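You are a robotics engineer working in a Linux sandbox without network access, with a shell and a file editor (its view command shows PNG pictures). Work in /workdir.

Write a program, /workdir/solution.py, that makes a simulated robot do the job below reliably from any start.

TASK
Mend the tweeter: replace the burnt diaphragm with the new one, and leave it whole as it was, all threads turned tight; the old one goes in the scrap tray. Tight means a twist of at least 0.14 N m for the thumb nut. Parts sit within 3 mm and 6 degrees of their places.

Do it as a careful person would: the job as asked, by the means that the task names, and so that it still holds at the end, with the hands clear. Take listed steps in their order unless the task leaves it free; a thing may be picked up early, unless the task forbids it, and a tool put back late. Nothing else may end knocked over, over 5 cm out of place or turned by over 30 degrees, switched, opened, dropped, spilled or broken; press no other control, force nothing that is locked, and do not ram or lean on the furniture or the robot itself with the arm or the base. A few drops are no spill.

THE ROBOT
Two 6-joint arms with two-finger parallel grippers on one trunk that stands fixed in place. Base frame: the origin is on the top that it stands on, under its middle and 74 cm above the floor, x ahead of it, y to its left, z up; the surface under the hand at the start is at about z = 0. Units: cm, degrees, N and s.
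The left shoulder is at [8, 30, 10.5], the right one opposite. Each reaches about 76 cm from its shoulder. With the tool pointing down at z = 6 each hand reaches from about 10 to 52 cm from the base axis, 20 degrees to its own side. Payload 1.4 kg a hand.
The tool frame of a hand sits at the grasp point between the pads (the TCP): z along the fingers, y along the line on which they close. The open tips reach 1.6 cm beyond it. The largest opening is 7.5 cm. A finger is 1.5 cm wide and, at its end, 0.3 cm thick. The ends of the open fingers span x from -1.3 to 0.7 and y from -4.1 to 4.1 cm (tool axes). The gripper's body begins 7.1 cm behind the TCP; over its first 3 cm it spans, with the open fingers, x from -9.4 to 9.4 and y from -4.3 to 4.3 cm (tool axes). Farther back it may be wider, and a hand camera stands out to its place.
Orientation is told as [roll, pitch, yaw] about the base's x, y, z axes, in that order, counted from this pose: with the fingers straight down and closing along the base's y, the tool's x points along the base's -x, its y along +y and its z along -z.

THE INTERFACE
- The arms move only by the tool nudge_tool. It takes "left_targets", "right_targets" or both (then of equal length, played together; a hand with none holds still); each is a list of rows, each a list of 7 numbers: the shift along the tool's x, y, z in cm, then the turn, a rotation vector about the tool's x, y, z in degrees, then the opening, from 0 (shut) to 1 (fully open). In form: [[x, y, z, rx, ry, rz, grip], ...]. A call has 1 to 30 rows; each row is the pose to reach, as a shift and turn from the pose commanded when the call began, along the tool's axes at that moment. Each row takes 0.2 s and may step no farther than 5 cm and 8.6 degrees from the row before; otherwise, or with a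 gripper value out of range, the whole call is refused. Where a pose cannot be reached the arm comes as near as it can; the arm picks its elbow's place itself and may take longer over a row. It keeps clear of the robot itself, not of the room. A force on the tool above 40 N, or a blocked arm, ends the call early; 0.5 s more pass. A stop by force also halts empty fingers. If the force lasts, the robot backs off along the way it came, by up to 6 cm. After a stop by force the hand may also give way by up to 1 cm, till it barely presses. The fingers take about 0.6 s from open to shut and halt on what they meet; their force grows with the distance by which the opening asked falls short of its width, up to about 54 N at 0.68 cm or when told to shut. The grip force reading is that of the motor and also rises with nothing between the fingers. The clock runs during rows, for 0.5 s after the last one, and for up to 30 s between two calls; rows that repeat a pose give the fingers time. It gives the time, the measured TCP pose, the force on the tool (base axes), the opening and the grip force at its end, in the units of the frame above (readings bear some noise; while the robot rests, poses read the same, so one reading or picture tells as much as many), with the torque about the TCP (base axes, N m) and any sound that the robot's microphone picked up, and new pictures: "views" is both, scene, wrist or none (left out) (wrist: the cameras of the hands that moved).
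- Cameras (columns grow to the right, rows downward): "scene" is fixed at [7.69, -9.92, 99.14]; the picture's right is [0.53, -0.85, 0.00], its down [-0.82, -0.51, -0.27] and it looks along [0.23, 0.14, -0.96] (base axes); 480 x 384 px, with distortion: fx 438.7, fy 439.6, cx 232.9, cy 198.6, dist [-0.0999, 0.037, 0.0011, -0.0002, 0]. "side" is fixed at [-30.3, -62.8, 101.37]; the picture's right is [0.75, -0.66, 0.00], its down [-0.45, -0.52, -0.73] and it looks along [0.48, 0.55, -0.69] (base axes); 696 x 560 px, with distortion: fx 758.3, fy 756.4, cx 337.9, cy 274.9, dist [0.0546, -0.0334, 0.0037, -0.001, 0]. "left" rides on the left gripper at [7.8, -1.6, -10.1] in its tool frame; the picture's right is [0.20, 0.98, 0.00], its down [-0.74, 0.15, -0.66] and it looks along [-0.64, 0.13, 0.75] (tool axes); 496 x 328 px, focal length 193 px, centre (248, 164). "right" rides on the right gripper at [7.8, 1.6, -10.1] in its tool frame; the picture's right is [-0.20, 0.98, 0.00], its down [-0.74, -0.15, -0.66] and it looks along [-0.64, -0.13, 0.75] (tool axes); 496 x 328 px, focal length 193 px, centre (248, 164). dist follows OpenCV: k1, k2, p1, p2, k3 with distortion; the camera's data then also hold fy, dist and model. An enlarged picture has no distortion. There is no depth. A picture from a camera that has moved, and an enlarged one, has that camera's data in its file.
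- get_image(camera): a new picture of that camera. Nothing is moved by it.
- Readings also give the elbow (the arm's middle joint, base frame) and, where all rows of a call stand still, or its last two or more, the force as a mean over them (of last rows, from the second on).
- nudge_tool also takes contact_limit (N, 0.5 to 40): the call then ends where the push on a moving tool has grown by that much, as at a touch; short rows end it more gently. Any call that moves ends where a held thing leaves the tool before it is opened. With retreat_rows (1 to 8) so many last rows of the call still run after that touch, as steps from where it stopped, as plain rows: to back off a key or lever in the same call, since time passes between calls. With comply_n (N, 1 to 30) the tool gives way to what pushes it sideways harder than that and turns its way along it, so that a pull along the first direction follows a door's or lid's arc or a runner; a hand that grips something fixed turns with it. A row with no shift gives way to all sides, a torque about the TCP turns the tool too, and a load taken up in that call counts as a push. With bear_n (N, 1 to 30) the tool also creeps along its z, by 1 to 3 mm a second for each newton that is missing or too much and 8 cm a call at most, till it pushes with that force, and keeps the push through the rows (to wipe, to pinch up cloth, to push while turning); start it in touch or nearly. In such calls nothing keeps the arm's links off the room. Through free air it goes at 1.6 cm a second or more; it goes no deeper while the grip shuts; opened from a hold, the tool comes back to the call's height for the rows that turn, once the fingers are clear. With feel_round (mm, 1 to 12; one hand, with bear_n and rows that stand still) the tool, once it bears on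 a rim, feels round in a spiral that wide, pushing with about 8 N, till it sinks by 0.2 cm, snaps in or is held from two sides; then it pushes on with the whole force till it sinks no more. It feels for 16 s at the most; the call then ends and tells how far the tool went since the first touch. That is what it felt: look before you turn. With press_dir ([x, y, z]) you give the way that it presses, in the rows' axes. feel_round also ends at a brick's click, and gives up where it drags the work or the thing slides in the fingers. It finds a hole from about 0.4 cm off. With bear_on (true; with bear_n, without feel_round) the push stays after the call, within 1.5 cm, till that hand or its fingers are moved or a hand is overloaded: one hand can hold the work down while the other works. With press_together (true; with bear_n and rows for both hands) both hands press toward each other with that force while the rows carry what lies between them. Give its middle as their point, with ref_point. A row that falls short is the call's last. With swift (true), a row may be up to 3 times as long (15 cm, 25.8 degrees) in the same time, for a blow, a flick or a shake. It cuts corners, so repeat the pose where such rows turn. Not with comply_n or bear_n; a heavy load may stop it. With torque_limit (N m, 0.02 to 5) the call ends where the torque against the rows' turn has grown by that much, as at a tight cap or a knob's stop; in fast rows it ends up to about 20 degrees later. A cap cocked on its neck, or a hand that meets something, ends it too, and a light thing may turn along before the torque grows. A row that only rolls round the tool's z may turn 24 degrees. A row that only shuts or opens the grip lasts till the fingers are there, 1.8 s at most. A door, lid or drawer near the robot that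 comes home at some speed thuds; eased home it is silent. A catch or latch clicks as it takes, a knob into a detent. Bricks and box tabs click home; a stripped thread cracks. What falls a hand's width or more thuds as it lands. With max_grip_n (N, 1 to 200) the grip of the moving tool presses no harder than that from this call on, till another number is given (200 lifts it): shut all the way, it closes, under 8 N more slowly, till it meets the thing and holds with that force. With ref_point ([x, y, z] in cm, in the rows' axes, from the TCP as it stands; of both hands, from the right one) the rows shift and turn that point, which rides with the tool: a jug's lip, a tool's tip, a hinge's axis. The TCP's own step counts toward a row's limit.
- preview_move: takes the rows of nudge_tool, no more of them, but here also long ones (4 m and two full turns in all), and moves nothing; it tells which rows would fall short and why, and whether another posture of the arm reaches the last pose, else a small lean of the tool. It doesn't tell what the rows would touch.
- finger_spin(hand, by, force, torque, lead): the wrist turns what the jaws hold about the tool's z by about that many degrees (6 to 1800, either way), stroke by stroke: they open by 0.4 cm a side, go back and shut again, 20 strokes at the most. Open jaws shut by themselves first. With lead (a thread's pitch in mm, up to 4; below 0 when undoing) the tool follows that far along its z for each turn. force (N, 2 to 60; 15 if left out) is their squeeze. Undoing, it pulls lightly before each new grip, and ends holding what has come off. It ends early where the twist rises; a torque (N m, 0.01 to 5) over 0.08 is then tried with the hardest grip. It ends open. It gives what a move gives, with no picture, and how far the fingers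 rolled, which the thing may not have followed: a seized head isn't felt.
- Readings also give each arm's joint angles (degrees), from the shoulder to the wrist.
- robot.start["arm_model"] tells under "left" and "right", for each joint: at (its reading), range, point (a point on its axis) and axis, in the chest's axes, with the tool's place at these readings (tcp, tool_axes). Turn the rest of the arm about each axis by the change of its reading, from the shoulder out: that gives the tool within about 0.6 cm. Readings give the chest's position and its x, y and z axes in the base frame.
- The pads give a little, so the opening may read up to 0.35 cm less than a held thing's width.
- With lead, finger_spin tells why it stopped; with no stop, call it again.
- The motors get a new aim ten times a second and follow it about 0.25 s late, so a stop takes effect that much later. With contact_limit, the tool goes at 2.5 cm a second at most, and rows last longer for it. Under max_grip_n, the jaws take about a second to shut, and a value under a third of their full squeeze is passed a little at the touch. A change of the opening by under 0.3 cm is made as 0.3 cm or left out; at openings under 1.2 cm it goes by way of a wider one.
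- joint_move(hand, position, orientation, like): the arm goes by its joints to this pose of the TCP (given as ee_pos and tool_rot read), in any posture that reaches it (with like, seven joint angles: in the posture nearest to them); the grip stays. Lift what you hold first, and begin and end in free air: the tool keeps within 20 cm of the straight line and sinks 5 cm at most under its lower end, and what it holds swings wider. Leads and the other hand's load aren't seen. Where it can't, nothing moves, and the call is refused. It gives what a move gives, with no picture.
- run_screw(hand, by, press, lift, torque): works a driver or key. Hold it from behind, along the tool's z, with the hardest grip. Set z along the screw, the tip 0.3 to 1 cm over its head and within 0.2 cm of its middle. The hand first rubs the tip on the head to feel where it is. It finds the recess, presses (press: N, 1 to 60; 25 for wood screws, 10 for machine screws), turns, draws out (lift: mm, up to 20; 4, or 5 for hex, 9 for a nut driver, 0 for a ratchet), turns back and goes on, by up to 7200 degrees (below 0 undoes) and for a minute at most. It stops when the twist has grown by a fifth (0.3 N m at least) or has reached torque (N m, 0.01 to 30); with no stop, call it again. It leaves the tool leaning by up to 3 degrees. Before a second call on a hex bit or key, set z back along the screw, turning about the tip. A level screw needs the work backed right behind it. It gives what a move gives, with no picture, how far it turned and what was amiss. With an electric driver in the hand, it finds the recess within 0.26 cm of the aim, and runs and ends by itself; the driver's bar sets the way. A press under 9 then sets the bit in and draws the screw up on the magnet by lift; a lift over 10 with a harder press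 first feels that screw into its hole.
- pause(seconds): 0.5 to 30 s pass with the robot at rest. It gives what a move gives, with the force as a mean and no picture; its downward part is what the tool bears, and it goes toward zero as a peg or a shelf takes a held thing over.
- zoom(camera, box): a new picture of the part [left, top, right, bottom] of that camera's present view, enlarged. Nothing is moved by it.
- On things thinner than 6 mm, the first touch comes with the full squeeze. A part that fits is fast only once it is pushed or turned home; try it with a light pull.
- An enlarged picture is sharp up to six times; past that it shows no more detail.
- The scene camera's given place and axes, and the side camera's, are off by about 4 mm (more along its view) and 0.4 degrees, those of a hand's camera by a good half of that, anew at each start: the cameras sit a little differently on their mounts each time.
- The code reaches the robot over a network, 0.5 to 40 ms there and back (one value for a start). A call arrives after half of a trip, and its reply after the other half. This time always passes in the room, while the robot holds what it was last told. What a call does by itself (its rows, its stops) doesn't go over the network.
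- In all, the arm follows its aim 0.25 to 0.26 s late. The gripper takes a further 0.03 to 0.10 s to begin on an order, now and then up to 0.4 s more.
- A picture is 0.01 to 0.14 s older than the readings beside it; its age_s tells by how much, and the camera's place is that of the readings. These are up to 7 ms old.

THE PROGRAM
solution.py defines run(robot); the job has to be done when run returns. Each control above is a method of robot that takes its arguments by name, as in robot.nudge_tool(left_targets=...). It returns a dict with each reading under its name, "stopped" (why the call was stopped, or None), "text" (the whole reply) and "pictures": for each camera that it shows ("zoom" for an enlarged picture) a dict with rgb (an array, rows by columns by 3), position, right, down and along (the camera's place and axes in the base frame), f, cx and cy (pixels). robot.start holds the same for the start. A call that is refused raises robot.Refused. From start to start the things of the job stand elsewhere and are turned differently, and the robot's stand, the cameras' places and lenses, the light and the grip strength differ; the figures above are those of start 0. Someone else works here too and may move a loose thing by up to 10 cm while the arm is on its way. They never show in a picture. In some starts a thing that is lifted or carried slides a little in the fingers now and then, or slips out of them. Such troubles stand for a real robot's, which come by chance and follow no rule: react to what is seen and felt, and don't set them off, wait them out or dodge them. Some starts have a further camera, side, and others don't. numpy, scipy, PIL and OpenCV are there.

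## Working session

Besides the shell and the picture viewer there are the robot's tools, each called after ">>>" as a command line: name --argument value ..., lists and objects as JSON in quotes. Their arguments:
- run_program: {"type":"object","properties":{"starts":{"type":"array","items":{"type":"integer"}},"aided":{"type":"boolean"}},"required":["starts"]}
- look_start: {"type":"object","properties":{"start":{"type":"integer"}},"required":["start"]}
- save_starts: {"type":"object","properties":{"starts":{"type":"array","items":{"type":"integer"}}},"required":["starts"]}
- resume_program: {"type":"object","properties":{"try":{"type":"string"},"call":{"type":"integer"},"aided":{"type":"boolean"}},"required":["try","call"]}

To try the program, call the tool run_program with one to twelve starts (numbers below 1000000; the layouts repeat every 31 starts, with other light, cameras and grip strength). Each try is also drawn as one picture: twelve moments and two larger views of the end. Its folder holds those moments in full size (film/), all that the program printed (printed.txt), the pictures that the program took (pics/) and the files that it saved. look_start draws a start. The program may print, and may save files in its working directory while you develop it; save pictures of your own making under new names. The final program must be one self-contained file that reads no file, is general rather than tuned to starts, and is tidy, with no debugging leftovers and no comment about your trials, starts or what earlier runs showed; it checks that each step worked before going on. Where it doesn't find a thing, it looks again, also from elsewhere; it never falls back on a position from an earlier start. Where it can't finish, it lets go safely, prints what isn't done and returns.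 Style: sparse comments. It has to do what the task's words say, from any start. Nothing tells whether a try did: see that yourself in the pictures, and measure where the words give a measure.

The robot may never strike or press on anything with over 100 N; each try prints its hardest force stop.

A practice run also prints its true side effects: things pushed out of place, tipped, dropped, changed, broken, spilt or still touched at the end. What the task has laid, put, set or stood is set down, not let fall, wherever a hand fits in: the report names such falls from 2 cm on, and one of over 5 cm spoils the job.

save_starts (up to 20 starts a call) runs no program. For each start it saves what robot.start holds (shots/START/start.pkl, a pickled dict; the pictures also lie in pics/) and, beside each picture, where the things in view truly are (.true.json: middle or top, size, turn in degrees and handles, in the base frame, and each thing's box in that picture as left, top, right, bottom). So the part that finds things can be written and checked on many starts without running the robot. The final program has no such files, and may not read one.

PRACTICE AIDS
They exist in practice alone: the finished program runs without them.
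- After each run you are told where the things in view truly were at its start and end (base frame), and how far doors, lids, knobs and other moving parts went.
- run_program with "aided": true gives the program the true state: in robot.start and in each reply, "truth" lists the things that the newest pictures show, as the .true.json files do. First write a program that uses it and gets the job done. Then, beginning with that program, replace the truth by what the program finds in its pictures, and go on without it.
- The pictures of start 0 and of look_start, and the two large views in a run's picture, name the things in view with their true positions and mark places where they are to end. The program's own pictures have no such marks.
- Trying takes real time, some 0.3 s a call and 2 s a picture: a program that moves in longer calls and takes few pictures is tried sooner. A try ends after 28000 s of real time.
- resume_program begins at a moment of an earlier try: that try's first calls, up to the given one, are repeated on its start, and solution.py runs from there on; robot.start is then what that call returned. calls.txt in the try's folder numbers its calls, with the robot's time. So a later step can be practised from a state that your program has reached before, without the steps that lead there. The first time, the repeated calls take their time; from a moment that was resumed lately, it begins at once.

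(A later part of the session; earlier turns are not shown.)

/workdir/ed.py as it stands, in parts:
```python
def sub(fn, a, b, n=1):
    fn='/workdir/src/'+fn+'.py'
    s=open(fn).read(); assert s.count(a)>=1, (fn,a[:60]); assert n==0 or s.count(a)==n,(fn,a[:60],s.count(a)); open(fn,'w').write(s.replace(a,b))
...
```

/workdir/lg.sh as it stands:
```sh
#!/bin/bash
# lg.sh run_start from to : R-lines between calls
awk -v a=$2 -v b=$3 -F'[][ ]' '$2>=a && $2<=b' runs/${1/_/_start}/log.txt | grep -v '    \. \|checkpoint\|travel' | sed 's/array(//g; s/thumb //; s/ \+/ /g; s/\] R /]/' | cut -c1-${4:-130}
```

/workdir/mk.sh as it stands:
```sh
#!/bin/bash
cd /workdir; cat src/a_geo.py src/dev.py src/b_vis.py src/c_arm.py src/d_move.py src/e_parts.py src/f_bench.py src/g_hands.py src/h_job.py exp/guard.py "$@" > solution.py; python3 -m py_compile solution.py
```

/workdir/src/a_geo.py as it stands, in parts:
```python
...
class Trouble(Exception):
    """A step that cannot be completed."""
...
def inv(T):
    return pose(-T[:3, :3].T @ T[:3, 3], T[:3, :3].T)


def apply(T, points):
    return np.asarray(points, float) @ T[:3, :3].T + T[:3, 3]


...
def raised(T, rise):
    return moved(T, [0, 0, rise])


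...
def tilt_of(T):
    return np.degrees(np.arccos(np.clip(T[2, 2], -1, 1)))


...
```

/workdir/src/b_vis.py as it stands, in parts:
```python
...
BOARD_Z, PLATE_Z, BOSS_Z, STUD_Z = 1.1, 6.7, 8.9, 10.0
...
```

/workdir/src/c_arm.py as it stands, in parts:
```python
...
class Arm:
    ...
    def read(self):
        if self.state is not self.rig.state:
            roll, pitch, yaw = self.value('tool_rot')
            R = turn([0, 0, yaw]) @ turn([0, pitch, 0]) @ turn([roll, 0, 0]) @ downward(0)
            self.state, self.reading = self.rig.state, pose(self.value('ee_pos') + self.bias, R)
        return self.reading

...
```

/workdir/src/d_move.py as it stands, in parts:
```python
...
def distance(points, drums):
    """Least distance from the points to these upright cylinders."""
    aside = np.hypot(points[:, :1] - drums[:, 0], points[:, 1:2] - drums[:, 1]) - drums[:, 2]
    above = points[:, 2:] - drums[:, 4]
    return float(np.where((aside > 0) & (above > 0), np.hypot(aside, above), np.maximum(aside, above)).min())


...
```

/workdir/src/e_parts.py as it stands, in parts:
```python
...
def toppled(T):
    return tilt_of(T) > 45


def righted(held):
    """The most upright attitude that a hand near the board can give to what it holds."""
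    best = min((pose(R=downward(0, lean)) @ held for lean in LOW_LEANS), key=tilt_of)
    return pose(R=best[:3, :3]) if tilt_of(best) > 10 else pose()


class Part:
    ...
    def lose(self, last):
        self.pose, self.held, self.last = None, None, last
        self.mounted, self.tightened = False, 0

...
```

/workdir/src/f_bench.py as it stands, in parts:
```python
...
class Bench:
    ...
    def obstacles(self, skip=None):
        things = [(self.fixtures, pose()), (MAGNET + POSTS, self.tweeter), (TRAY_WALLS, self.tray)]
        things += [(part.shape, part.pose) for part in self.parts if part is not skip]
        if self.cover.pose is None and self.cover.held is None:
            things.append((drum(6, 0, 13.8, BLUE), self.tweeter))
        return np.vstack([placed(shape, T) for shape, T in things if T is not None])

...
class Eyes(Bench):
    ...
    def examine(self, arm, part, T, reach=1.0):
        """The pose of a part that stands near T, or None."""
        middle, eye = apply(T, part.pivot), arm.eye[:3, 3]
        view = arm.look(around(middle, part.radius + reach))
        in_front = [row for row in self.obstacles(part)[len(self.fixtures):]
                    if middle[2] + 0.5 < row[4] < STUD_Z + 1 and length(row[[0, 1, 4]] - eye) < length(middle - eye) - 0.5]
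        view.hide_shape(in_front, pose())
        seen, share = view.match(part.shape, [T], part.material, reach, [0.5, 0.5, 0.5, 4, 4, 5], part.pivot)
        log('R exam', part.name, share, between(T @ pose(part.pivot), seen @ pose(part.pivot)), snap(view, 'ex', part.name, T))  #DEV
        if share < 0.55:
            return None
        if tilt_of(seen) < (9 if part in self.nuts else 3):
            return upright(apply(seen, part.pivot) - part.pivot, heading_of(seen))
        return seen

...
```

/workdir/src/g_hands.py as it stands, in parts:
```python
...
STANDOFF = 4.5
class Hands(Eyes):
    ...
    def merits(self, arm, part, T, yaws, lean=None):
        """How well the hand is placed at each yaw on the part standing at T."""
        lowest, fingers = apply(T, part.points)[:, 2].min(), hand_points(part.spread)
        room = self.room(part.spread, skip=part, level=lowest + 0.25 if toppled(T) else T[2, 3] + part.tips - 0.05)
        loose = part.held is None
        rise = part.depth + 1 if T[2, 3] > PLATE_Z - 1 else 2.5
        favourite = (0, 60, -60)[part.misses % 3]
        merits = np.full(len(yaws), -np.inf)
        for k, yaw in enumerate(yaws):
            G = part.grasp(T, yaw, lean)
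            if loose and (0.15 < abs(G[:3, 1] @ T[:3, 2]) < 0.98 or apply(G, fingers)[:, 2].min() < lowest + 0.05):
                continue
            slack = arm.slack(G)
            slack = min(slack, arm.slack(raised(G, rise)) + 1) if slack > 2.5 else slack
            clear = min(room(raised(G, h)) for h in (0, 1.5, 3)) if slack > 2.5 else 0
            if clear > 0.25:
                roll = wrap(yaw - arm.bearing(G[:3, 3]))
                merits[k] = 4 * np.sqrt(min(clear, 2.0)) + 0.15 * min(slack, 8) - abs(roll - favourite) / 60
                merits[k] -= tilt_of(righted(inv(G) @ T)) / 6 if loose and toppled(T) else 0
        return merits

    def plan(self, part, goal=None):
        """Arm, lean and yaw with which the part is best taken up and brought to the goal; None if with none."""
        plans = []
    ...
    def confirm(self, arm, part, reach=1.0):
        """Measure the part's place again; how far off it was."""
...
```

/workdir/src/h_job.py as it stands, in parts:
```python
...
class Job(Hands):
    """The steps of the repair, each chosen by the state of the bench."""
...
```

```bash
cd /workdir; cat src/h_job.py
```

```text
# ---------------------------------------------------------------- the job

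TWIST = 0.25


class Job(Hands):
    """The steps of the repair, each chosen by the state of the bench."""

    def sweep(self, arm, nut):
        """Lean, least yaw and greatest yaw of the longest strokes on this nut."""
        top = raised(self.home(nut), 1.7)
        ahead, best = arm.bearing(top[:3, 3]), None
        for lean in (10, 7, 13, 4, 16, 20, 24):
            ends = []
            for sign in (-1, 1):
                rolls = sign * np.arange(0, 113, 7)
                reached = np.cumprod([arm.slack(nut.grasp(top, ahead + roll, lean)) > 3.5 for roll in rolls]).sum()
                ends.append(ahead + sign * 7 * (reached - 1))
            if ends[1] - ends[0] > (best[2] - best[1] + 15 if best else 50):
                best = lean, *ends
            if best and best[2] - best[1] > 200:
                break
        if best is None:
            raise Trouble(f'the hand cannot turn the {nut.name}')
        log('R sweep', nut.name, best[0], best[1] - ahead, best[2] - ahead)  #DEV
        return best

    def arc(self, nut, lean, start, end, above=0.0, rise=0.0, step=20):
        shares = np.linspace(0, 1, int(abs(end - start) / step) + 2)
        return [nut.grasp(raised(nut.pose, above + rise * u), start + (end - start) * u, lean) for u in shares]

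    def straddle(self, arm, nut, lean, yaws):
        """Bring the open fingers over the nut, with a look at each of these yaws."""
        self.wake(arm)
        arm.fingers(nut.spread)
        self.hover(arm, nut.grasp(nut.pose, yaws[0], lean), 2.5)
        self.register(arm)
        arm.settle(nut.grasp(raised(nut.pose, 1.2), yaws[0], lean), 0.2, 1.5, 2)
        for start, end in zip(yaws, yaws[1:]):
            arm.follow(self.arc(nut, lean, start, end, 1.2), swift=True)
            self.register(arm)

    def swing_back(self, arm, nut, lean, yaw):
        """Open the fingers and roll them round the nut to this yaw."""
        ahead = arm.bearing(nut.pose[:3, 3])
        path = self.arc(nut, lean, ahead + wrap(yaw_of(arm.pose) - ahead), yaw)
        above = raised(path[0], arm.pose[2, 3] - path[0][2, 3])
        arm.follow([above, above, *path], [nut.spread], swift=True)

    def unscrew(self, nut):
        arm = self.main
        lean, low, high = self.sweep(arm, nut)
        self.straddle(arm, nut, lean, (high, (low + high) / 2, low))
        rise = PITCH * (high - low) / 360
        for stroke in range(int(3600 / (high - low))):
            arm.settle(nut.grasp(nut.pose, low, lean), 0.17, 1.5, pace=1)
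            path = self.arc(nut, lean, low, high, rise=rise)
            arm.follow([path[0], *path, raised(path[-1], 0.5)], [0], swift=True, max_grip_n=nut.force + 15 * (not stroke))
            self.expect_grip(arm, nut)
            nut.pose = raised(nut.pose, min(rise, self.home(nut)[2, 3] + THREAD - nut.pose[2, 3]))
            log('R stroke', nut.name, stroke, arm.pose[2, 3] - path[-1][2, 3], arm.gap)  #DEV
            pulled = 0.5
            if arm.pose[2, 3] - path[-1][2, 3] > 0.27:
                arm.shift([0, 0, 0.6])
                self.expect_grip(arm, nut)
                pulled += 0.6
                if arm.pose[2, 3] - path[-1][2, 3] > 0.75:
                    return self.lift(arm, nut, inv(path[-1]) @ nut.pose, 0.3)
            path = self.arc(nut, lean, high, low)
            arm.follow([raised(path[0], pulled), path[0], *path], [0, nut.spread], swift=True)
        raise Trouble(f'the {nut.name} does not come off')

    def screw_down(self, nut, running):
        """Quick strokes while the nut runs, then a slow one to the full twist."""
        arm = self.main
        lean, low, high = self.sweep(arm, nut)
        self.straddle(arm, nut, lean, ((low + high) / 2, high))
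        for _ in range(int(3600 / (high - low)) + 4):
            arm.settle(nut.grasp(nut.pose, high, lean), 0.17, 1.5, pace=1)
            if running:
                drop = min(PITCH * (high - low) / 360, nut.pose[2, 3] - self.home(nut)[2, 3])
                path = self.arc(nut, lean, high, low, -0.1, -drop)
                stopped = arm.follow([raised(path[0], 0.1)] * 2 + path[1:], [0], swift=True, torque_limit=0.15, max_grip_n=22)
                nut.pose = raised(nut.pose, -drop)
            else:
                arm.fingers(0, max_grip_n=45)
                stopped = arm.follow(self.arc(nut, lean, high, max(low, high - 75), step=3), torque_limit=TWIST)
            log('R screw', nut.name, running, yaw_of(arm.pose) - high, arm.value('ft_torque')[2], arm.gap, nut.pose[2, 3], (stopped or '')[:60])  #DEV
            self.expect_grip(arm, nut)
            self.swing_back(arm, nut, lean, high)
            resisted = 'torque' in (stopped or '')
            if resisted and not running:
                arm.rise(1.5, 1.5)
                return True
            running = not resisted
        arm.rise(1.5, 1.5)
        return False

    def tighten(self, nut):
        firm = self.screw_down(nut, running=not nut.tightened)
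        nut.pose = self.home(nut)
        if not (firm and self.sits(self.main, nut)):
            self.unscrew(nut)
            raise Trouble(f'the {nut.name} did not run down true')
        nut.tightened += 1

    def put_aside(self, part):
        if part in self.nuts and part.mounted:
            self.unscrew(part)
        else:
            self.take(part)
        self.park(self.active)

    def scrap(self):
        old = self.old
        rest = old.standing(pose(), TRAY_FLOOR)
        if self.in_tray(old) and (old.misses > 1 or not self.plan(old, self.tray @ rest)):
            self.scrapped = True
            return
        arm = self.take(old, self.tray @ rest)
        for _ in range(4):
            before = self.tray
            T, merit = self.poise(arm, self.tray @ rest)
            if merit == -np.inf:
                raise Trouble('the hand cannot reach into the scrap tray')
            self.hover(arm, T @ inv(old.held), 6)
            if not self.see_tray(arm, [self.tray]):
                raise Trouble('the scrap tray is not where it was')
            if length(between(before, self.tray)[:2]) < 0.8:
                self.set_down(arm, self.poise(arm, self.tray @ rest)[0])
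                self.scrapped = self.in_tray(old)
                return
        raise Trouble('the scrap tray is not seen clearly')

    def inspect(self):
        """Look whether the tray still stands where the burnt diaphragm was put into it."""
        before = self.tray
        self.find_tray()
        if length(between(before, self.tray)[:2]) > 2:
            self.old.lose(self.tray @ inv(before) @ self.old.pose)
            self.find(self.old)
            self.scrapped = self.in_tray(self.old)
        self.inspected = self.scrapped

    def fit(self, part):
        play = THREAD if part in self.nuts else 0.0
        T = raised(self.home(part), play)
        arm = self.take(part, T)
        T, merit = (T, self.merits(arm, part, T, [yaw_of(T @ inv(part.held))])[0]) if part is self.cover else self.poise(arm, T)
        if merit == -np.inf:
            raise Trouble(f'the hand cannot bring the {part.name} to its seat')
        self.hover(arm, T @ inv(part.held))
        self.register(arm)
        self.in_hand(arm)
        self.enter(arm, T)
        self.let_go(arm, T)
        part.mounted = True
        if not self.sits(arm, part, play):
            part.lose(T)
            raise Trouble(f'the {part.name} is not in its seat')

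    def advance(self):
        """Make sure of where things are, then take the next step."""
        missing = [part for part in self.parts if part.pose is None]
        blind = [arm for arm in self.arms if not arm.sightings]
        if not self.located:
            self.find_tweeter()
        elif self.tray is None and not blind:
            self.find_tray()
        elif self.active.load:
            self.park(self.active)
        elif blind:
            self.calibrate(min(blind, key=lambda arm: arm is self.main))
        elif missing:
            self.find(missing[0])
        else:
            self.repair()

    def repair(self):
        strays = [part for part in (self.cover, self.new, *self.nuts)
                  if not part.mounted and (self.on_tweeter(part) or toppled(part.pose))]
        free = next((part for part in strays if self.plan(part)), None)
        nuts = sorted(self.nuts, key=lambda nut: length(self.home(nut)[:2, 3] - self.main.chain.foot))
        outermost = next((part for part in (*nuts, self.cover) if part.mounted), None)
        nut = min(self.nuts, key=lambda nut: (nut.tightened, not nut.mounted))
        if free:
            self.put_aside(free)
        elif outermost and (not self.new.mounted or any(map(self.on_tweeter, strays))):
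            self.put_aside(outermost)
        elif not self.scrapped:
            self.scrap()
        elif not self.new.mounted:
            self.fit(self.new)
        elif not self.cover.mounted:
            self.fit(self.cover)
        elif not nut.mounted:
            self.fit(nut)
        elif nut.tightened < 2:
            self.tighten(nut)
        else:
            self.inspect()

    def back_off(self):
        arm = self.active
        if arm.load is None and arm.opening == 0:
            arm.fingers(min(OPEN, arm.gap + 1.4))
        if arm.pose[2, 3] < 14:
            arm.rise(arm.load.depth + 1 if arm.load else 2.5, 0.8)

    def release(self):
        """Put down what is still held: on a bare place, or else on what is below it."""
        arm = self.active
        if arm.load and not attempt(self.park, arm) and arm.load:
            for _ in range(2):
                arm.press(3, 30)
            self.let_go(arm, arm.pose @ arm.load.held)

    def left_undone(self):
        checks = [('the burnt diaphragm is not in the scrap tray', self.scrapped)]
        checks += [(f'the {part.name} is not in place', part.mounted) for part in (self.new, self.cover)]
        checks += [(f'the {nut.name} is not tight', nut.tightened) for nut in self.nuts]
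        return [text for text, holds in checks if not holds]


def attempt(step, *args):
    try:
        step(*args)
    except Trouble as trouble:
        print(trouble)
        log('R TROUBLE', trouble)  #DEV
        return False
    return True


def run(robot):
    job = Job(robot)
    job = restore(robot, BLOB) if 'BLOB' in globals() else Job(Counted(robot))  #DEV
    dev_start(job)  #DEV
    for arm in job.arms:
        attempt(arm.find_fingertips)
    troubles = 0
    for _ in range(100):
        dev_step(job)  #DEV
        if not attempt(job.advance):
            troubles += 1
            attempt(job.back_off)
        if job.inspected or troubles > 12:
            break
    attempt(job.release)
    for arm in job.arms:
        attempt(job.retire, arm)
    undone = job.left_undone()
    print('Not done: ' + '; '.join(undone) if undone else 'The tweeter is mended.')
```

```bash
cd /workdir; cat ed.py; cat > t.py <<'EOF'
from ed import *
sub('src/g_hands.py', """        merits = np.full(len(yaws), -np.inf)
        for k, yaw in enumerate(yaws):
""", """        middle, screens = apply(T, part.pivot), np.array([row for row in self.obstacles(part) if row[2] > 0.5])
        merits = np.full(len(yaws), -np.inf)
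        for k, yaw in enumerate(yaws):
""")
sub('src/g_hands.py', """                merits[k] -= tilt_of(righted(inv(G) @ T)) / 6 if loose and toppled(T) else 0
""", """                merits[k] -= tilt_of(righted(inv(G) @ T)) / 6 if loose and toppled(T) else 0
                for height in (0, STANDOFF) if T is part.pose and not part.mounted else ():
                    sightline = np.linspace(middle, (raised(G, height) @ arm.mount)[:3, 3], 25)[2:]
                    merits[k] -= 2 * np.clip(0.6 - distance(sightline, screens), 0, 1)
""")
sub('src/f_bench.py', "if middle[2] + 0.5 < row[4] < STUD_Z + 1", "if middle[2] - 0.1 < row[4] < STUD_Z + 1")
EOF
python3 t.py; grep -n "middle\[2\] - 0.1" src/f_bench.py; ./lg.sh 023_136 170 215 200 | grep -v "^\[[0-9]* [0-9]*s\]     \." | head -60
```

```text
def sub(fn, a, b, n=1):
    fn='/workdir/src/'+fn+'.py'
    s=open(fn).read(); assert s.count(a)>=1, (fn,a[:60]); assert n==0 or s.count(a)==n,(fn,a[:60],s.count(a)); open(fn,'w').write(s.replace(a,b))
def cut(fn, a, b, new):
    fn='/workdir/src/'+fn+'.py'
    s=open(fn).read(); i=s.index(a); j=s.index(b,i) if b else len(s); open(fn,'w').write(s[:i]+new+s[j:])
[170 357s]TROUBLE the nut 1 slipped out of the fingers
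[175 364s]find nut 1 0.91 [34.47 7.58 9.67] 90.68 s039_find
[176 364s]exam nut 1 0.94 [-0.17 0.11 0.32 0.01 0.49 -0.06] s040_ex
[177 366s]plan nut 1 left 40 37.50
[180 370s]exam nut 1 0.77 [ 0.07 -0.11 0.01 -0.28 -2.06 -1.02] s041_ex
[182 372s]exam nut 1 0.59 [ 0.15 -0.03 -0.11 -0.16 -1.37 -1.04] s042_ex
[184 373s]exam nut 1 0.25 [ 3.44 1.67 -0.17 0.19 1.05 1.3 ] s043_ex
[184 373s]TROUBLE the nut 1 is not where it was
[188 380s]find nut 1 0.91 [34.39 7.95 9.97] 91.00 s044_find
[189 380s]exam nut 1 0.81 [ 0. 0.03 0.04 -0.14 -1.66 1.77] s045_ex
[190 384s]plan nut 1 left 40 37.50
[193 390s]exam nut 1 0.77 [-0.09 -0.4 0.01 0.05 -0.33 -2.8 ] s046_ex
[195 392s]exam nut 1 0.59 [ 0.22 0.01 -0.14 -0.02 -0.37 -0.81] s047_ex
[197 393s]exam nut 1 0.19 [ 3.95 1.72 -0.29 0.33 2.27 2.2 ] s048_ex
[197 393s]TROUBLE the nut 1 is not where it was
[201 398s]find nut 1 0.95 [34.53 7.8 9.9 ] 89.70 s049_find
[202 398s]exam nut 1 0.90 [-0.02 -0.01 0.02 -0.1 -0.49 -0.54] s050_ex
[203 400s]plan nut 1 right 40 -52.50
[208 415s]exam nut 1 0.86 [-0.24 -0.45 0.15 -0.38 -2.75 -1.02] s051_ex
[211 418s]exam nut 1 0.67 [-0.01 0.03 0.01 -0.04 -0.53 0.03] s052_ex
[215 421s]exam nut 1 0.51 [ 0.47 -0.1 -0.29 2.28 13.76 -2.64] s053_ex
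[215 421s]TROUBLE the nut 1 is not where it wasTraceback (most recent call last):
  File "/workdir/t.py", line 2, in <module>
    sub('src/g_hands.py', """        merits = np.full(len(yaws), -np.inf)
    ~~~^^^^^^^^^^^^^^^^^^^^^^^^^^^^^^^^^^^^^^^^^^^^^^^^^^^^^^^^^^^^^^^^^^
            for k, yaw in enumerate(yaws):
            ^^^^^^^^^^^^^^^^^^^^^^^^^^^^^^
    ...<2 lines>...
            for k, yaw in enumerate(yaws):
            ^^^^^^^^^^^^^^^^^^^^^^^^^^^^^^
    """)
    ^^^^
  File "/workdir/ed.py", line 3, in sub
    s=open(fn).read(); assert s.count(a)>=1, (fn,a[:60]); assert n==0 or s.count(a)==n,(fn,a[:60],s.count(a)); open(fn,'w').write(s.replace(a,b))
      ~~~~^^^^
FileNotFoundError: [Errno 2] No such file or directory: '/workdir/src/src/g_hands.py.py'
```

```bash
cd /workdir; sed -i "s#'src/g_hands.py'#'g_hands'#; s#'src/f_bench.py'#'f_bench'#" t.py; cat >> t.py <<'EOF'
sub('g_hands', '''    def confirm(self, arm, part, reach=1.0):
''', '''    def confirm(self, arm, part, reach=1.0, strict=True):
''')
sub('g_hands', '''        before, part.pose = part.pose, self.examine(arm, part, part.pose, reach)
        if part.pose is None:
            part.misses += 1
            part.lose(before)
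            raise Trouble(f'the {part.name} is not where it was')
''', '''        before, seen = part.pose, self.examine(arm, part, part.pose, reach)
        if seen is not None:
            part.pose = seen
        elif strict:
            part.misses += 1
            part.lose(before)
            raise Trouble(f'the {part.name} is not where it was')
''')
sub('g_hands', "if self.confirm(arm, part) < 0.2:", "if self.confirm(arm, part, strict=False) < 0.2:")
EOF
python3 t.py; ls runs/023_start136/*.pkl | grep cp_; cat blob.sh; cat exp/noside.py; cat mock.py | head -80
```

```text
runs/023_start136/cp_s_126.pkl
runs/023_start136/cp_s_173.pkl
runs/023_start136/cp_s_177.pkl
runs/023_start136/cp_s_186.pkl
runs/023_start136/cp_s_190.pkl
runs/023_start136/cp_s_199.pkl
runs/023_start136/cp_s_203.pkl
runs/023_start136/cp_s_217.pkl
runs/023_start136/cp_s_223.pkl
runs/023_start136/cp_s_233.pkl
runs/023_start136/cp_s_237.pkl
runs/023_start136/cp_s_246.pkl
runs/023_start136/cp_s_250.pkl
runs/023_start136/cp_s_261.pkl
runs/023_start136/cp_s_267.pkl
runs/023_start136/cp_s_27.pkl
runs/023_start136/cp_s_277.pkl
runs/023_start136/cp_s_281.pkl
runs/023_start136/cp_s_290.pkl
runs/023_start136/cp_s_294.pkl
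runs/023_start136/cp_s_305.pkl
runs/023_start136/cp_s_311.pkl
runs/023_start136/cp_s_323.pkl
runs/023_start136/cp_s_327.pkl
runs/023_start136/cp_s_33.pkl
runs/023_start136/cp_s_336.pkl
runs/023_start136/cp_s_340.pkl
runs/023_start136/cp_s_81.pkl
#!/bin/bash
echo "BLOB='$(base64 -w0 $1)'" > /workdir/exp/blob.py
def dev_start(job): job.cameras=job.cameras[:1] if job.cameras[0].name=='scene' else job.cameras[1:]
"""ideal-kinematics smoke test of the job logic: python3 mock.py starts..."""
exec(open('off.py').read())
import json,re
LOG=[]
def log(*a): LOG.append(' '.join('%.2f'%x if isinstance(x,(float,np.floating)) else str(x) for x in a))
snap=lambda *a:''; dev_call=lambda *a:None; dev_step=lambda j:None; Counted=lambda r:r
def truths(k):
    tr={}
    for c in ('scene','side','left','right'):
        for t in json.load(open(f'shots/{k}/pics/000_{c}.true.json'))['things']:
            if 'centre' in t: tr[t['name']]=t
    return tr
class Mock:
    Refused=KeyError
    def __init__(s,k):
        s.start=pickle.load(open(f'shots/{k}/start.pkl','rb')); s.st=dict(s.start); s.tr=truths(k); s.worst=9; s.short=0; s.t=0
    def pause(s,**k): return dict(s.st,stopped=None)
    def nudge_tool(s,views,**k):
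        sd='left' if 'left_targets' in k else 'right'; rows=np.array(k[sd+'_targets']); job=s.job; arm=job.arms[sd=='right']
        P=[np.eye(4)]+[pose(r[:3],turn(r[3:6])) for r in rows]; d=np.array([between(a,b) for a,b in zip(P,P[1:])]); m=3 if k.get('swift') else 1; s.t+=.5+.2*len(rows)
        assert len(rows)<=30 and np.linalg.norm(d[:,:3],axis=1).max()<=5*m and np.linalg.norm(d[:,3:6],axis=1).max()<=8.6*m,np.abs(d).max(0)
        T=arm.read@pose(rows[-1,:3],turn(rows[-1,3:6]))
        if 'bear_n' in k:
            P=T@arm.load.held; up=P[2,3]>6
            goal=job.home(arm.load)[2,3]+.5*(arm.load in job.nuts) if up else arm.load.standing(P,BOARD_Z)[2,3]
            T=raised(T,goal-P[2,3])
        q=arm.chain.solve(T)
        if q is None or arm.chain.slack(q)<-.5: s.short+=1; log('SHORT',T[:3,3],q); q=arm.joints if q is None else q
        R=T[:3,:3]@downward(0).T
        s.st[sd+'_tool_rot']=np.degrees([np.arctan2(R[2,1],R[2,2]),-np.arcsin(R[2,0]),np.arctan2(R[1,0],R[0,0])])
        s.st[sd+'_ee_pos']=T[:3,3]-arm.bias; j=np.zeros(7); j[Chain.USED]=q; s.st[sd+'_joint angles']=j
        g=rows[-1,6]*OPEN
        if g==0: g=arm.load.width if arm.load else min((p for p in job.parts if p.pose is not None),key=lambda p:length(apply(p.pose,[0,0,p.grip])-T[:3,3])).width
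        s.st[sd+'_finger_gap']=g
        return dict(s.st,stopped='torque' if 'torque_limit' in k else None)
Arm.find_fingertips=lambda s:True
class MJob(Job):
    def __init__(s,r): Job0.__init__(s,r); r.job=s; s.r=r; s.hook=getattr(r,'hook',None)
    def find_tweeter(s):
        next(s.surveys()); t=s.r.tr['tweeter magnet']; s.tweeter=upright([*t['centre'][:2],0]); s.located=True; s.main=s.nearest(s.tweeter[:3,3])[0]
        for p in s.parts:
            if p.mounted: p.pose=s.home(p)
        c=s.tweeter[:2,3]; s.bare=(np.abs(GRID[...,0]-c[0]+.5)<13.7)&(np.abs(GRID[...,1]-c[1])<31.7); s.far_edge=c[0]+13.2
        s.rule_out(np.r_[c+[1,22.5]],4); s.rule_out(np.r_[c+[2,20]],4); s.rule_out(np.array(s.r.tr['new diaphragm']['centre']),3.6); s.rule_out(c,7); s.rule_out(np.array(s.r.tr['scrap tray']['centre']),8); s.rule_out(np.r_[c+[-12.5,0]],2.5)
    def map_board(s,e): pass
    def find_tray(s): next(s.surveys()); t=s.r.tr['scrap tray']; s.tray=upright([*t['centre'][:2],BOARD_Z],t['yaw'])
    def see_tray(s,*a): return True
    def is_bare(s,*a): return True
    def in_hand(s,a): pass
    def examine(s,arm,part,T,reach=1): return T
    def sight(s,arm,wide=False): arm.sightings=[(arm.joints,np.zeros(6))]; return True
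    def find(s,part):
        if part.last is None: part.pose=upright([*s.r.tr['new diaphragm']['centre'][:2],1.7])
        else:
            t=tilt_of(part.last); ax=np.cross([0,0,1],part.last[:3,2]); t=0 if t<35 else 58 if t<70 else 90 if t<135 else 180
            part.pose=part.standing(pose(part.last[:3,3],turn(ax/(length(ax)+1e-9)*t)),BOARD_Z)
        p=apply(part.pose,part.pivot)
        assert any(s.face(arm,p,a) for arm in s.nearest(p) for a in (0,55,-55))
    def repair(s):
        if s.hook: s.hook(s)
        Job0.repair(s)
Job0=Job; Job=MJob
if __name__=='__main__':
    for k in map(int,sys.argv[1:]):
        LOG.clear(); r=Mock(k); t0=time.time(); print(k,end=' '); _p=print; globals()['print']=lambda *a,**k:_p(*[str(x)[:50] for x in a],end='; '); run(r); globals()['print']=_p
        print('   short',r.short,'t %.0f cpu %.0f'%(r.t,time.time()-t0),' '.join(l.split()[-3][0]+l.split()[-2] for l in LOG if l.startswith('R plan')),[re.search(r'\[.*\]',l).group(0) for l in LOG if l.startswith('R spot back')],[l.split()[-2:] for l in LOG if l.startswith('R sweep') and float(l.split()[-1])-float(l.split()[-2])<200][:1])
```

```bash
cd /workdir; ./blob.sh runs/023_start136/cp_s_177.pkl; cat > exp/short.py <<'EOF'
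_adv0=Job.advance
def advance(self):
    _S[0]+=1
    if _S[0]>STEPS: self.inspected=True; return
    return _adv0(self)
_S=[0]; Job.advance=advance
EOF
echo "STEPS=2" > exp/n.py; ./mk.sh exp/blob.py exp/short.py exp/n.py
```

```text
(no output)
```

>>> resume_program --try "023_start136" --call 177

```text
start 136: the program ran to its end; ended at 365 s after 0 calls; force stops 0; side effects: none; picture: runs/024_start136/film.png
truly, at the start (base frame, cm): new diaphragm middle [41.1, 25.9, 2.1], turned 41.0 degrees; back cover middle [32.0, 7.5, 8.5], turned -90.0 degrees; thumb nut middle [28.9, 3.5, 9.6], turned -90.0 degrees; thumb nut middle [35.8, 7.5, 9.6], turned -90.0 degrees; thumb nut middle [28.9, 11.5, 9.6], turned -90.0 degrees; scrap tray top [35.2, -14.0, 1.5], turned -93.0 degrees; scrap tray middle [35.2, -14.0, 2.4], turned -93.0 degrees; tweeter magnet middle [31.2, 7.5, 5.6], turned -90.0 degrees; tweeter leaflet middle [56.9, 10.3, 13.3], turned -90.0 degrees; brown job board middle [30.7, 7.5, 1.0], turned -90.0 degrees
truly, at the end (base frame, cm): new diaphragm middle [41.1, 25.9, 2.1], turned 41.0 degrees; back cover middle [32.0, 7.5, 8.5], turned -90.0 degrees; thumb nut middle [22.5, 1.9, 1.8], turned -137.0 degrees; thumb nut middle [34.6, 8.3, 9.8], turned 81.0 degrees; thumb nut middle [32.4, 19.2, 1.8], turned -116.0 degrees; scrap tray top [35.2, -14.0, 1.5], turned -93.0 degrees; tweeter magnet middle [31.2, 7.5, 5.6], turned -90.0 degrees; brown job board middle [30.7, 7.5, 1.0], turned -90.0 degrees; tweeter leaflet middle [56.9, 10.3, 13.3], turned -90.0 degrees; scrap tray middle [35.2, -14.0, 2.4], turned -93.0 degrees; valve carton middle [16.2, -85.8, 1.2], turned -10.0 degrees
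CRASH KeyError('left')
```

```bash
cd /workdir; tail -20 runs/024_start136/log.txt | cut -c1-200
```

```text
[0 0s] R CRASH Traceback (most recent call last):
  File "solution.py", line 1781, in run
    try: _run(robot)
         ~~~~^^^^^^^
  File "solution.py", line 1761, in run
    job = Job(robot)
  File "solution.py", line 956, in __init__
    self.arms = [Arm(self.rig, side) for side in MOUNTS]
                 ~~~^^^^^^^^^^^^^^^^
  File "solution.py", line 589, in __init__
    self.bias = (rig.lenses[side].pose @ inv(self.mount))[:3, 3] - self.value('ee_pos')
                 ~~~~~~~~~~^^^^^^
KeyError: 'left'
```

```bash
cd /workdir; cat > mk.sh <<'EOF'
#!/bin/bash
cd /workdir; cat src/a_geo.py src/dev.py src/b_vis.py src/c_arm.py src/d_move.py src/e_parts.py src/f_bench.py src/g_hands.py src/h_job.py exp/guard.py "$@" | grep -v '^    job = Job(robot)$' > solution.py; python3 -m py_compile solution.py
EOF
./mk.sh exp/blob.py exp/short.py exp/n.py
```

```text
(no output)
```

>>> resume_program --try "023_start136" --call 177

```text
start 136: the program ran to its end; ended at 427 s after 33 calls; force stops 0; side effects: none; picture: runs/025_start136/film.png
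truly, at the start (base frame, cm): new diaphragm middle [41.1, 25.9, 2.1], turned 41.0 degrees; back cover middle [32.0, 7.5, 8.5], turned -90.0 degrees; thumb nut middle [28.9, 3.5, 9.6], turned -90.0 degrees; thumb nut middle [35.8, 7.5, 9.6], turned -90.0 degrees; thumb nut middle [28.9, 11.5, 9.6], turned -90.0 degrees; scrap tray top [35.2, -14.0, 1.5], turned -93.0 degrees; scrap tray middle [35.2, -14.0, 2.4], turned -93.0 degrees; tweeter magnet middle [31.2, 7.5, 5.6], turned -90.0 degrees; tweeter leaflet middle [56.9, 10.3, 13.3], turned -90.0 degrees; brown job board middle [30.7, 7.5, 1.0], turned -90.0 degrees
truly, at the end (base frame, cm): new diaphragm middle [41.1, 25.9, 2.1], turned 41.0 degrees; back cover middle [32.0, 7.5, 8.5], turned -90.0 degrees; thumb nut middle [22.5, 1.9, 1.8], turned -137.0 degrees; thumb nut middle [30.0, -2.0, 1.8], turned -9.0 degrees; thumb nut middle [32.4, 19.2, 1.8], turned -116.0 degrees; scrap tray top [35.2, -14.0, 1.5], turned -93.0 degrees; valve carton middle [16.2, -85.8, 1.2], turned -10.0 degrees
Not done: the burnt diaphragm is not in the scrap tray; the new diaphragm is not in place; the thumb nut 1 is not tight; the thumb nut 2 is not tight; the thumb nut 3 is not tight
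```

```bash
cd /workdir; ./lg.sh 025_136 170 215 200 | grep -v "^\[[0-9]* [0-9]*s\]     \." | head -40; ls runs/023_start153/cp_s_*|sed 's/.*_s_//'|sort -n|tr '\n' ' '; ./lg.sh 023_153 395 470 160 | grep -v "^\[[0-9]* [0-9]*s\]     \." | head -40
```

```text
[179 368s]plan nut 1 left 40 37.50
[182 372s]exam nut 1 0.92 [ 0.09 -0.11 0.01 -0.35 -2.57 -1.15] s041_ex
[184 374s]exam nut 1 0.97 [ 0.16 0.06 -0.06 -0.11 -0.78 -0.29] s042_ex
[190 378s]exam nut 1 0.41 [-0.73 0.07 -0.1 -0.5 -3.44 0.24] s043_ex
[190 378s]took nut 1 [ 0.01 -0.04 0.13 -0.08 -0.11 0.11]
[193 381s]inhand nut 1 0.85 [-0.06 -0.05 -0.03 -0.24 1.46 8.23] s044_held
[193 381s]spot nut 1 [-1.33 -9.65 1.34] 22.09 5.09 50
[196 394s]bare 0 54 241 s045_bare
[197 394s]inhand nut 1 0.97 [ 0.01 -0.02 -0.06 -2.07 -1.15 0.93] s046_held
[199 398s]down nut 1 [-0.03 -0.02 0.24 0.41 -0.3 -0.06]
[200 400s]down nut 1 [ 0.01 -0.01 0.2 0.58 -0.54 -0.16]
[207 420s]find nut 1 0.99 [29.42 -2.68 1.96] 0.75 s047_find
[208 420s]exam nut 1 0.90 [-0.05 -0.05 0.11 -1.2 0.41 0.02] s048_ex
27.pkl 33.pkl 79.pkl 95.pkl 108.pkl 123.pkl 127.pkl 146.pkl 150.pkl 193.pkl 203.pkl 225.pkl 229.pkl 288.pkl 297.pkl 322.pkl 341.pkl 352.pkl 375.pkl 397.pkl 406.pkl 421.pkl 431.pkl 527.pkl 538.pkl 646.pkl 658.pkl 751.pkl 763.pkl 784.pkl 793.pkl [400 688s]patches 2 [(0.23, [42.75, 1.25, 2.48]))] s114_survey
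[400 688s]patches 2 [(0.23, [42.75, 1.25, 2.48])), (0.26, [42.75, 1.25, 2.48])), (0.05, [40.25, 5. , 2.48]))] s115_survey
[402 688s]patches 2 [(0.24, [43.25, 0.75, 2.48]))] s116_survey
[402 688s]patches 2 [(0.24, [43.25, 0.75, 2.48])), (0.25, [43. , 0.75, 2.48]))] s117_survey
[404 694s]find new diaphragm 0.99 [43.1 0.89 2.41] 0.20 s118_find
[405 694s]exam new diaphragm 0.99 [-0.02 0.01 0.03 0.18 0.35 -0. ] s119_ex
[406 696s]plan new diaphragm left 25 -67.50
[409 703s]exam new diaphragm 0.70 [ 0.1 -0.09 -0.37 6.3 -1.55 -0.04] s120_ex
[411 705s]exam new diaphragm 0.68 [-0.17 -0.05 0.08 0.09 0.55 0.01] s121_ex
[413 706s]exam new diaphragm 0.65 [ 0.01 0.04 0.05 -0.73 -0.03 -0.1 ] s122_ex
[413 706s]took new diaphragm [-0.05 -0.03 -0.05 0.81 -0.15 -0.26]
[416 709s]inhand new diaphragm 0.64 [-0.1 -0.2 -0.13 -1.77 -0.59 -0.09] s123_held
[418 713s]TROUBLE the new diaphragm slipped out of the fingers
[425 724s]patches 2 [(0.22, [42.5 , 1.25, 2.48]))] s124_survey
[425 724s]patches 2 [(0.22, [42.5 , 1.25, 2.48])), (0.26, [42.5 , 1.25, 2.48]))] s125_survey
[427 724s]patches 2 [(0.23, [43. , 0.75, 2.48]))] s126_survey
[427 724s]patches 2 [(0.23, [43. , 0.75, 2.48])), (0.24, [43. , 0.75, 2.48]))] s127_survey
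[429 730s]find new diaphragm 1.00 [42.87 0.71 2.43] 0.28 s128_find
[430 730s]exam new diaphragm 0.99 [-0.01 0.02 0.01 0.37 0.32 -0.01] s129_ex
[431 732s]plan new diaphragm left 25 -67.50
[434 739s]exam new diaphragm 0.70 [ 0.01 -0.09 -0.37 6.14 -1.49 -0.03] s130_ex
[437 741s]exam new diaphragm 0.71 [-0.05 0. 0.18 0.44 0.74 0.08] s131_ex
[441 744s]exam new diaphragm 0.65 [ 0.04 0.06 0.03 -0.81 0.14 -0.02] s132_ex
[441 744s]took new diaphragm [-0.09 -0.04 -0.11 0.78 -0.02 -0.06]
[444 747s]inhand new diaphragm 0.68 [-0.09 -0.18 -0.12 -1.31 -0.5 -0.06] s133_held
[446 750s]sight left 0.73 [ 0.06 -0.01 -0.1 0.52 -0.21 0.04] s134_tw
[447 750s]inhand new diaphragm 0.68 [-0. -0.01 -0. -0.25 0.37 0. ] s135_held
[449 752s]sight left 0.82 [ 0.09 0.1 -0.03 0.27 0.03 -0.42] s136_tw
[450 752s]inhand new diaphragm 0.60 [ 0.01 -0. -0.03 0.26 -0.62 -0. ] s137_held
[456 757s]sight left 0.80 [-0.03 -0.04 0.03 -0.01 0.03 -0.23] s138_tw
[457 757s]inhand new diaphragm 0.60 [ 0. -0. 0. 0.06 -0.11 -0.01] s139_held
[458 757s]inhand new diaphragm 0.58 [ 0.01 -0.09 -0.06 -2.34 1.75 0.28] s140_held
[460 758s]above new diaphragm [-0.04 0.01 0.24 -0.06 0.25 0.02]
[462 760s]sight left 0.87 [-0.05 -0.06 0.15 -0.03 -0.11 -0.13] s141_tw
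[463 760s]inhand new diaphragm 0.65 [ 0.02 -0.01 -0.01 0.08 -0.25 0. ] s142_held
[463 760s]enter new diaphragm [-0.08 -0.14 0.03 -0.68 -0.56 -0.21] [ 0.5 -0.3 10.6]
[466 762s]sight left 0.77 [-0.08 -0.08 -0.12 0.01 -0.07 -0.11] s143_tw
[467 762s]inhand new diaphragm 0.62 [-0. 0.01 0.01 -0.05 0.18 0. ] s144_held
[469 763s]sight left 0.83 [-0.03 0.02 0.01 0.23 0.08 -0.08] s145_tw
[470 763s]inhand new diaphragm 0.67 [ 0.01 -0.01 -0.03 -0.09 -0.06 -0. ] s146_held
```

```bash
cd /workdir; cat > final.sh <<'EOF'
#!/bin/bash
cd /workdir; cat src/a_geo.py src/b_vis.py src/c_arm.py src/d_move.py src/e_parts.py src/f_bench.py src/g_hands.py src/h_job.py | grep -v '#DEV$' > solution.py; python3 -m py_compile solution.py
python3 lint.py
EOF
cat > lint.py <<'EOF'
import ast,re,builtins
s=open('solution.py').read(); t=ast.parse(s); L=s.split('\n')
print(len(L),'lines')
for i,l in enumerate(L):
    if len(l)>120 or l!=l.rstrip(): print('long',i+1,len(l))
names=[n.id for n in ast.walk(t) if isinstance(n,ast.Name) and isinstance(n.ctx,ast.Load)]+[n.attr for n in ast.walk(t) if isinstance(n,ast.Attribute) and isinstance(n.ctx,ast.Load)]
top=set()
for n in t.body:
    if isinstance(n,(ast.FunctionDef,ast.ClassDef)): top.add(n.name)
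    if isinstance(n,ast.Assign): top|={x.id for tt in n.targets for x in ast.walk(tt) if isinstance(x,ast.Name)}
    if isinstance(n,(ast.Import,ast.ImportFrom)): top|={a.asname or a.name for a in n.names}
print('unused top',[x for x in top if x not in names and x!='run'])
print('unused methods',[n.name for n in ast.walk(t) if isinstance(n,ast.FunctionDef) and n.name not in names and n.name not in('run','__init__')])
print('unused attrs',{n.attr for n in ast.walk(t) if isinstance(n,ast.Attribute) and isinstance(n.ctx,ast.Store) and n.attr not in names})
def fns(n):
    for c in ast.iter_child_nodes(n):
        if isinstance(c,ast.FunctionDef): yield c
        elif isinstance(c,ast.ClassDef): yield from fns(c)
for f in fns(t):
    st={n.id for n in ast.walk(f) if isinstance(n,ast.Name) and isinstance(n.ctx,ast.Store)}|{a.arg for n in ast.walk(f) if isinstance(n,ast.arguments) for a in n.args+[x for x in (n.vararg,n.kwarg) if x]}|{n.name for n in ast.walk(f) if isinstance(n,(ast.FunctionDef,ast.ExceptHandler)) and n is not f}
    ld={n.id for n in ast.walk(f) if isinstance(n,ast.Name) and isinstance(n.ctx,ast.Load)}
    u=st-ld-{'_','self'}; m=ld-st-top-set(dir(builtins))
    if u or m: print(f.name,'unused',u,'undefined',m)
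EOF
chmod +x final.sh; ./final.sh; grep -n "#" solution.py
```

```text
1686 lines
long 446 121
long 848 124
long 1102 123
long 1156 123
long 1496 122
long 1520 126
long 1585 128
unused top []
unused methods []
unused attrs set()
12:# ---------------------------------------------------------------- poses
138:# ---------------------------------------------------------------- shapes
139:# A shape is a list of upright cylinders: x, y, radius, bottom, top, material.
184:# ---------------------------------------------------------------- vision
465:# ---------------------------------------------------------------- arms
720:# ---------------------------------------------------------------- room to move
800:# ---------------------------------------------------------------- parts
883:# ---------------------------------------------------------------- the bench
1177:# ---------------------------------------------------------------- handling
1440:# ---------------------------------------------------------------- the job
```

```bash
cd /workdir; for n in 446 848 1102 1156 1496 1520 1585; do sed -n ${n}p solution.py; done
```

```text
            steps = size * np.array([(x, y, 0, 0, 0, yaw) for x in (0, -1, 1) for y in (0, -1, 1) for yaw in (0, -8, 8)])
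        return [pose(point, R @ turn([0, 0, heading + spin])) @ inv(pose(self.pivot)) for R in turns for spin in self.spins]
            if is_other(point) or not any(self.face(arm, point, aside) for arm in self.nearest(point) for aside in asides):
                    if middle[2] - 0.1 < row[4] < STUD_Z + 1 and length(row[[0, 1, 4]] - eye) < length(middle - eye) - 0.5]
            arm.follow([path[0], *path, raised(path[-1], 0.5)], [0], swift=True, max_grip_n=nut.force + 15 * (not stroke))
                stopped = arm.follow([raised(path[0], 0.1)] * 2 + path[1:], [0], swift=True, torque_limit=0.15, max_grip_n=22)
        T, merit = (T, self.merits(arm, part, T, [yaw_of(T @ inv(part.held))])[0]) if part is self.cover else self.poise(arm, T)
```

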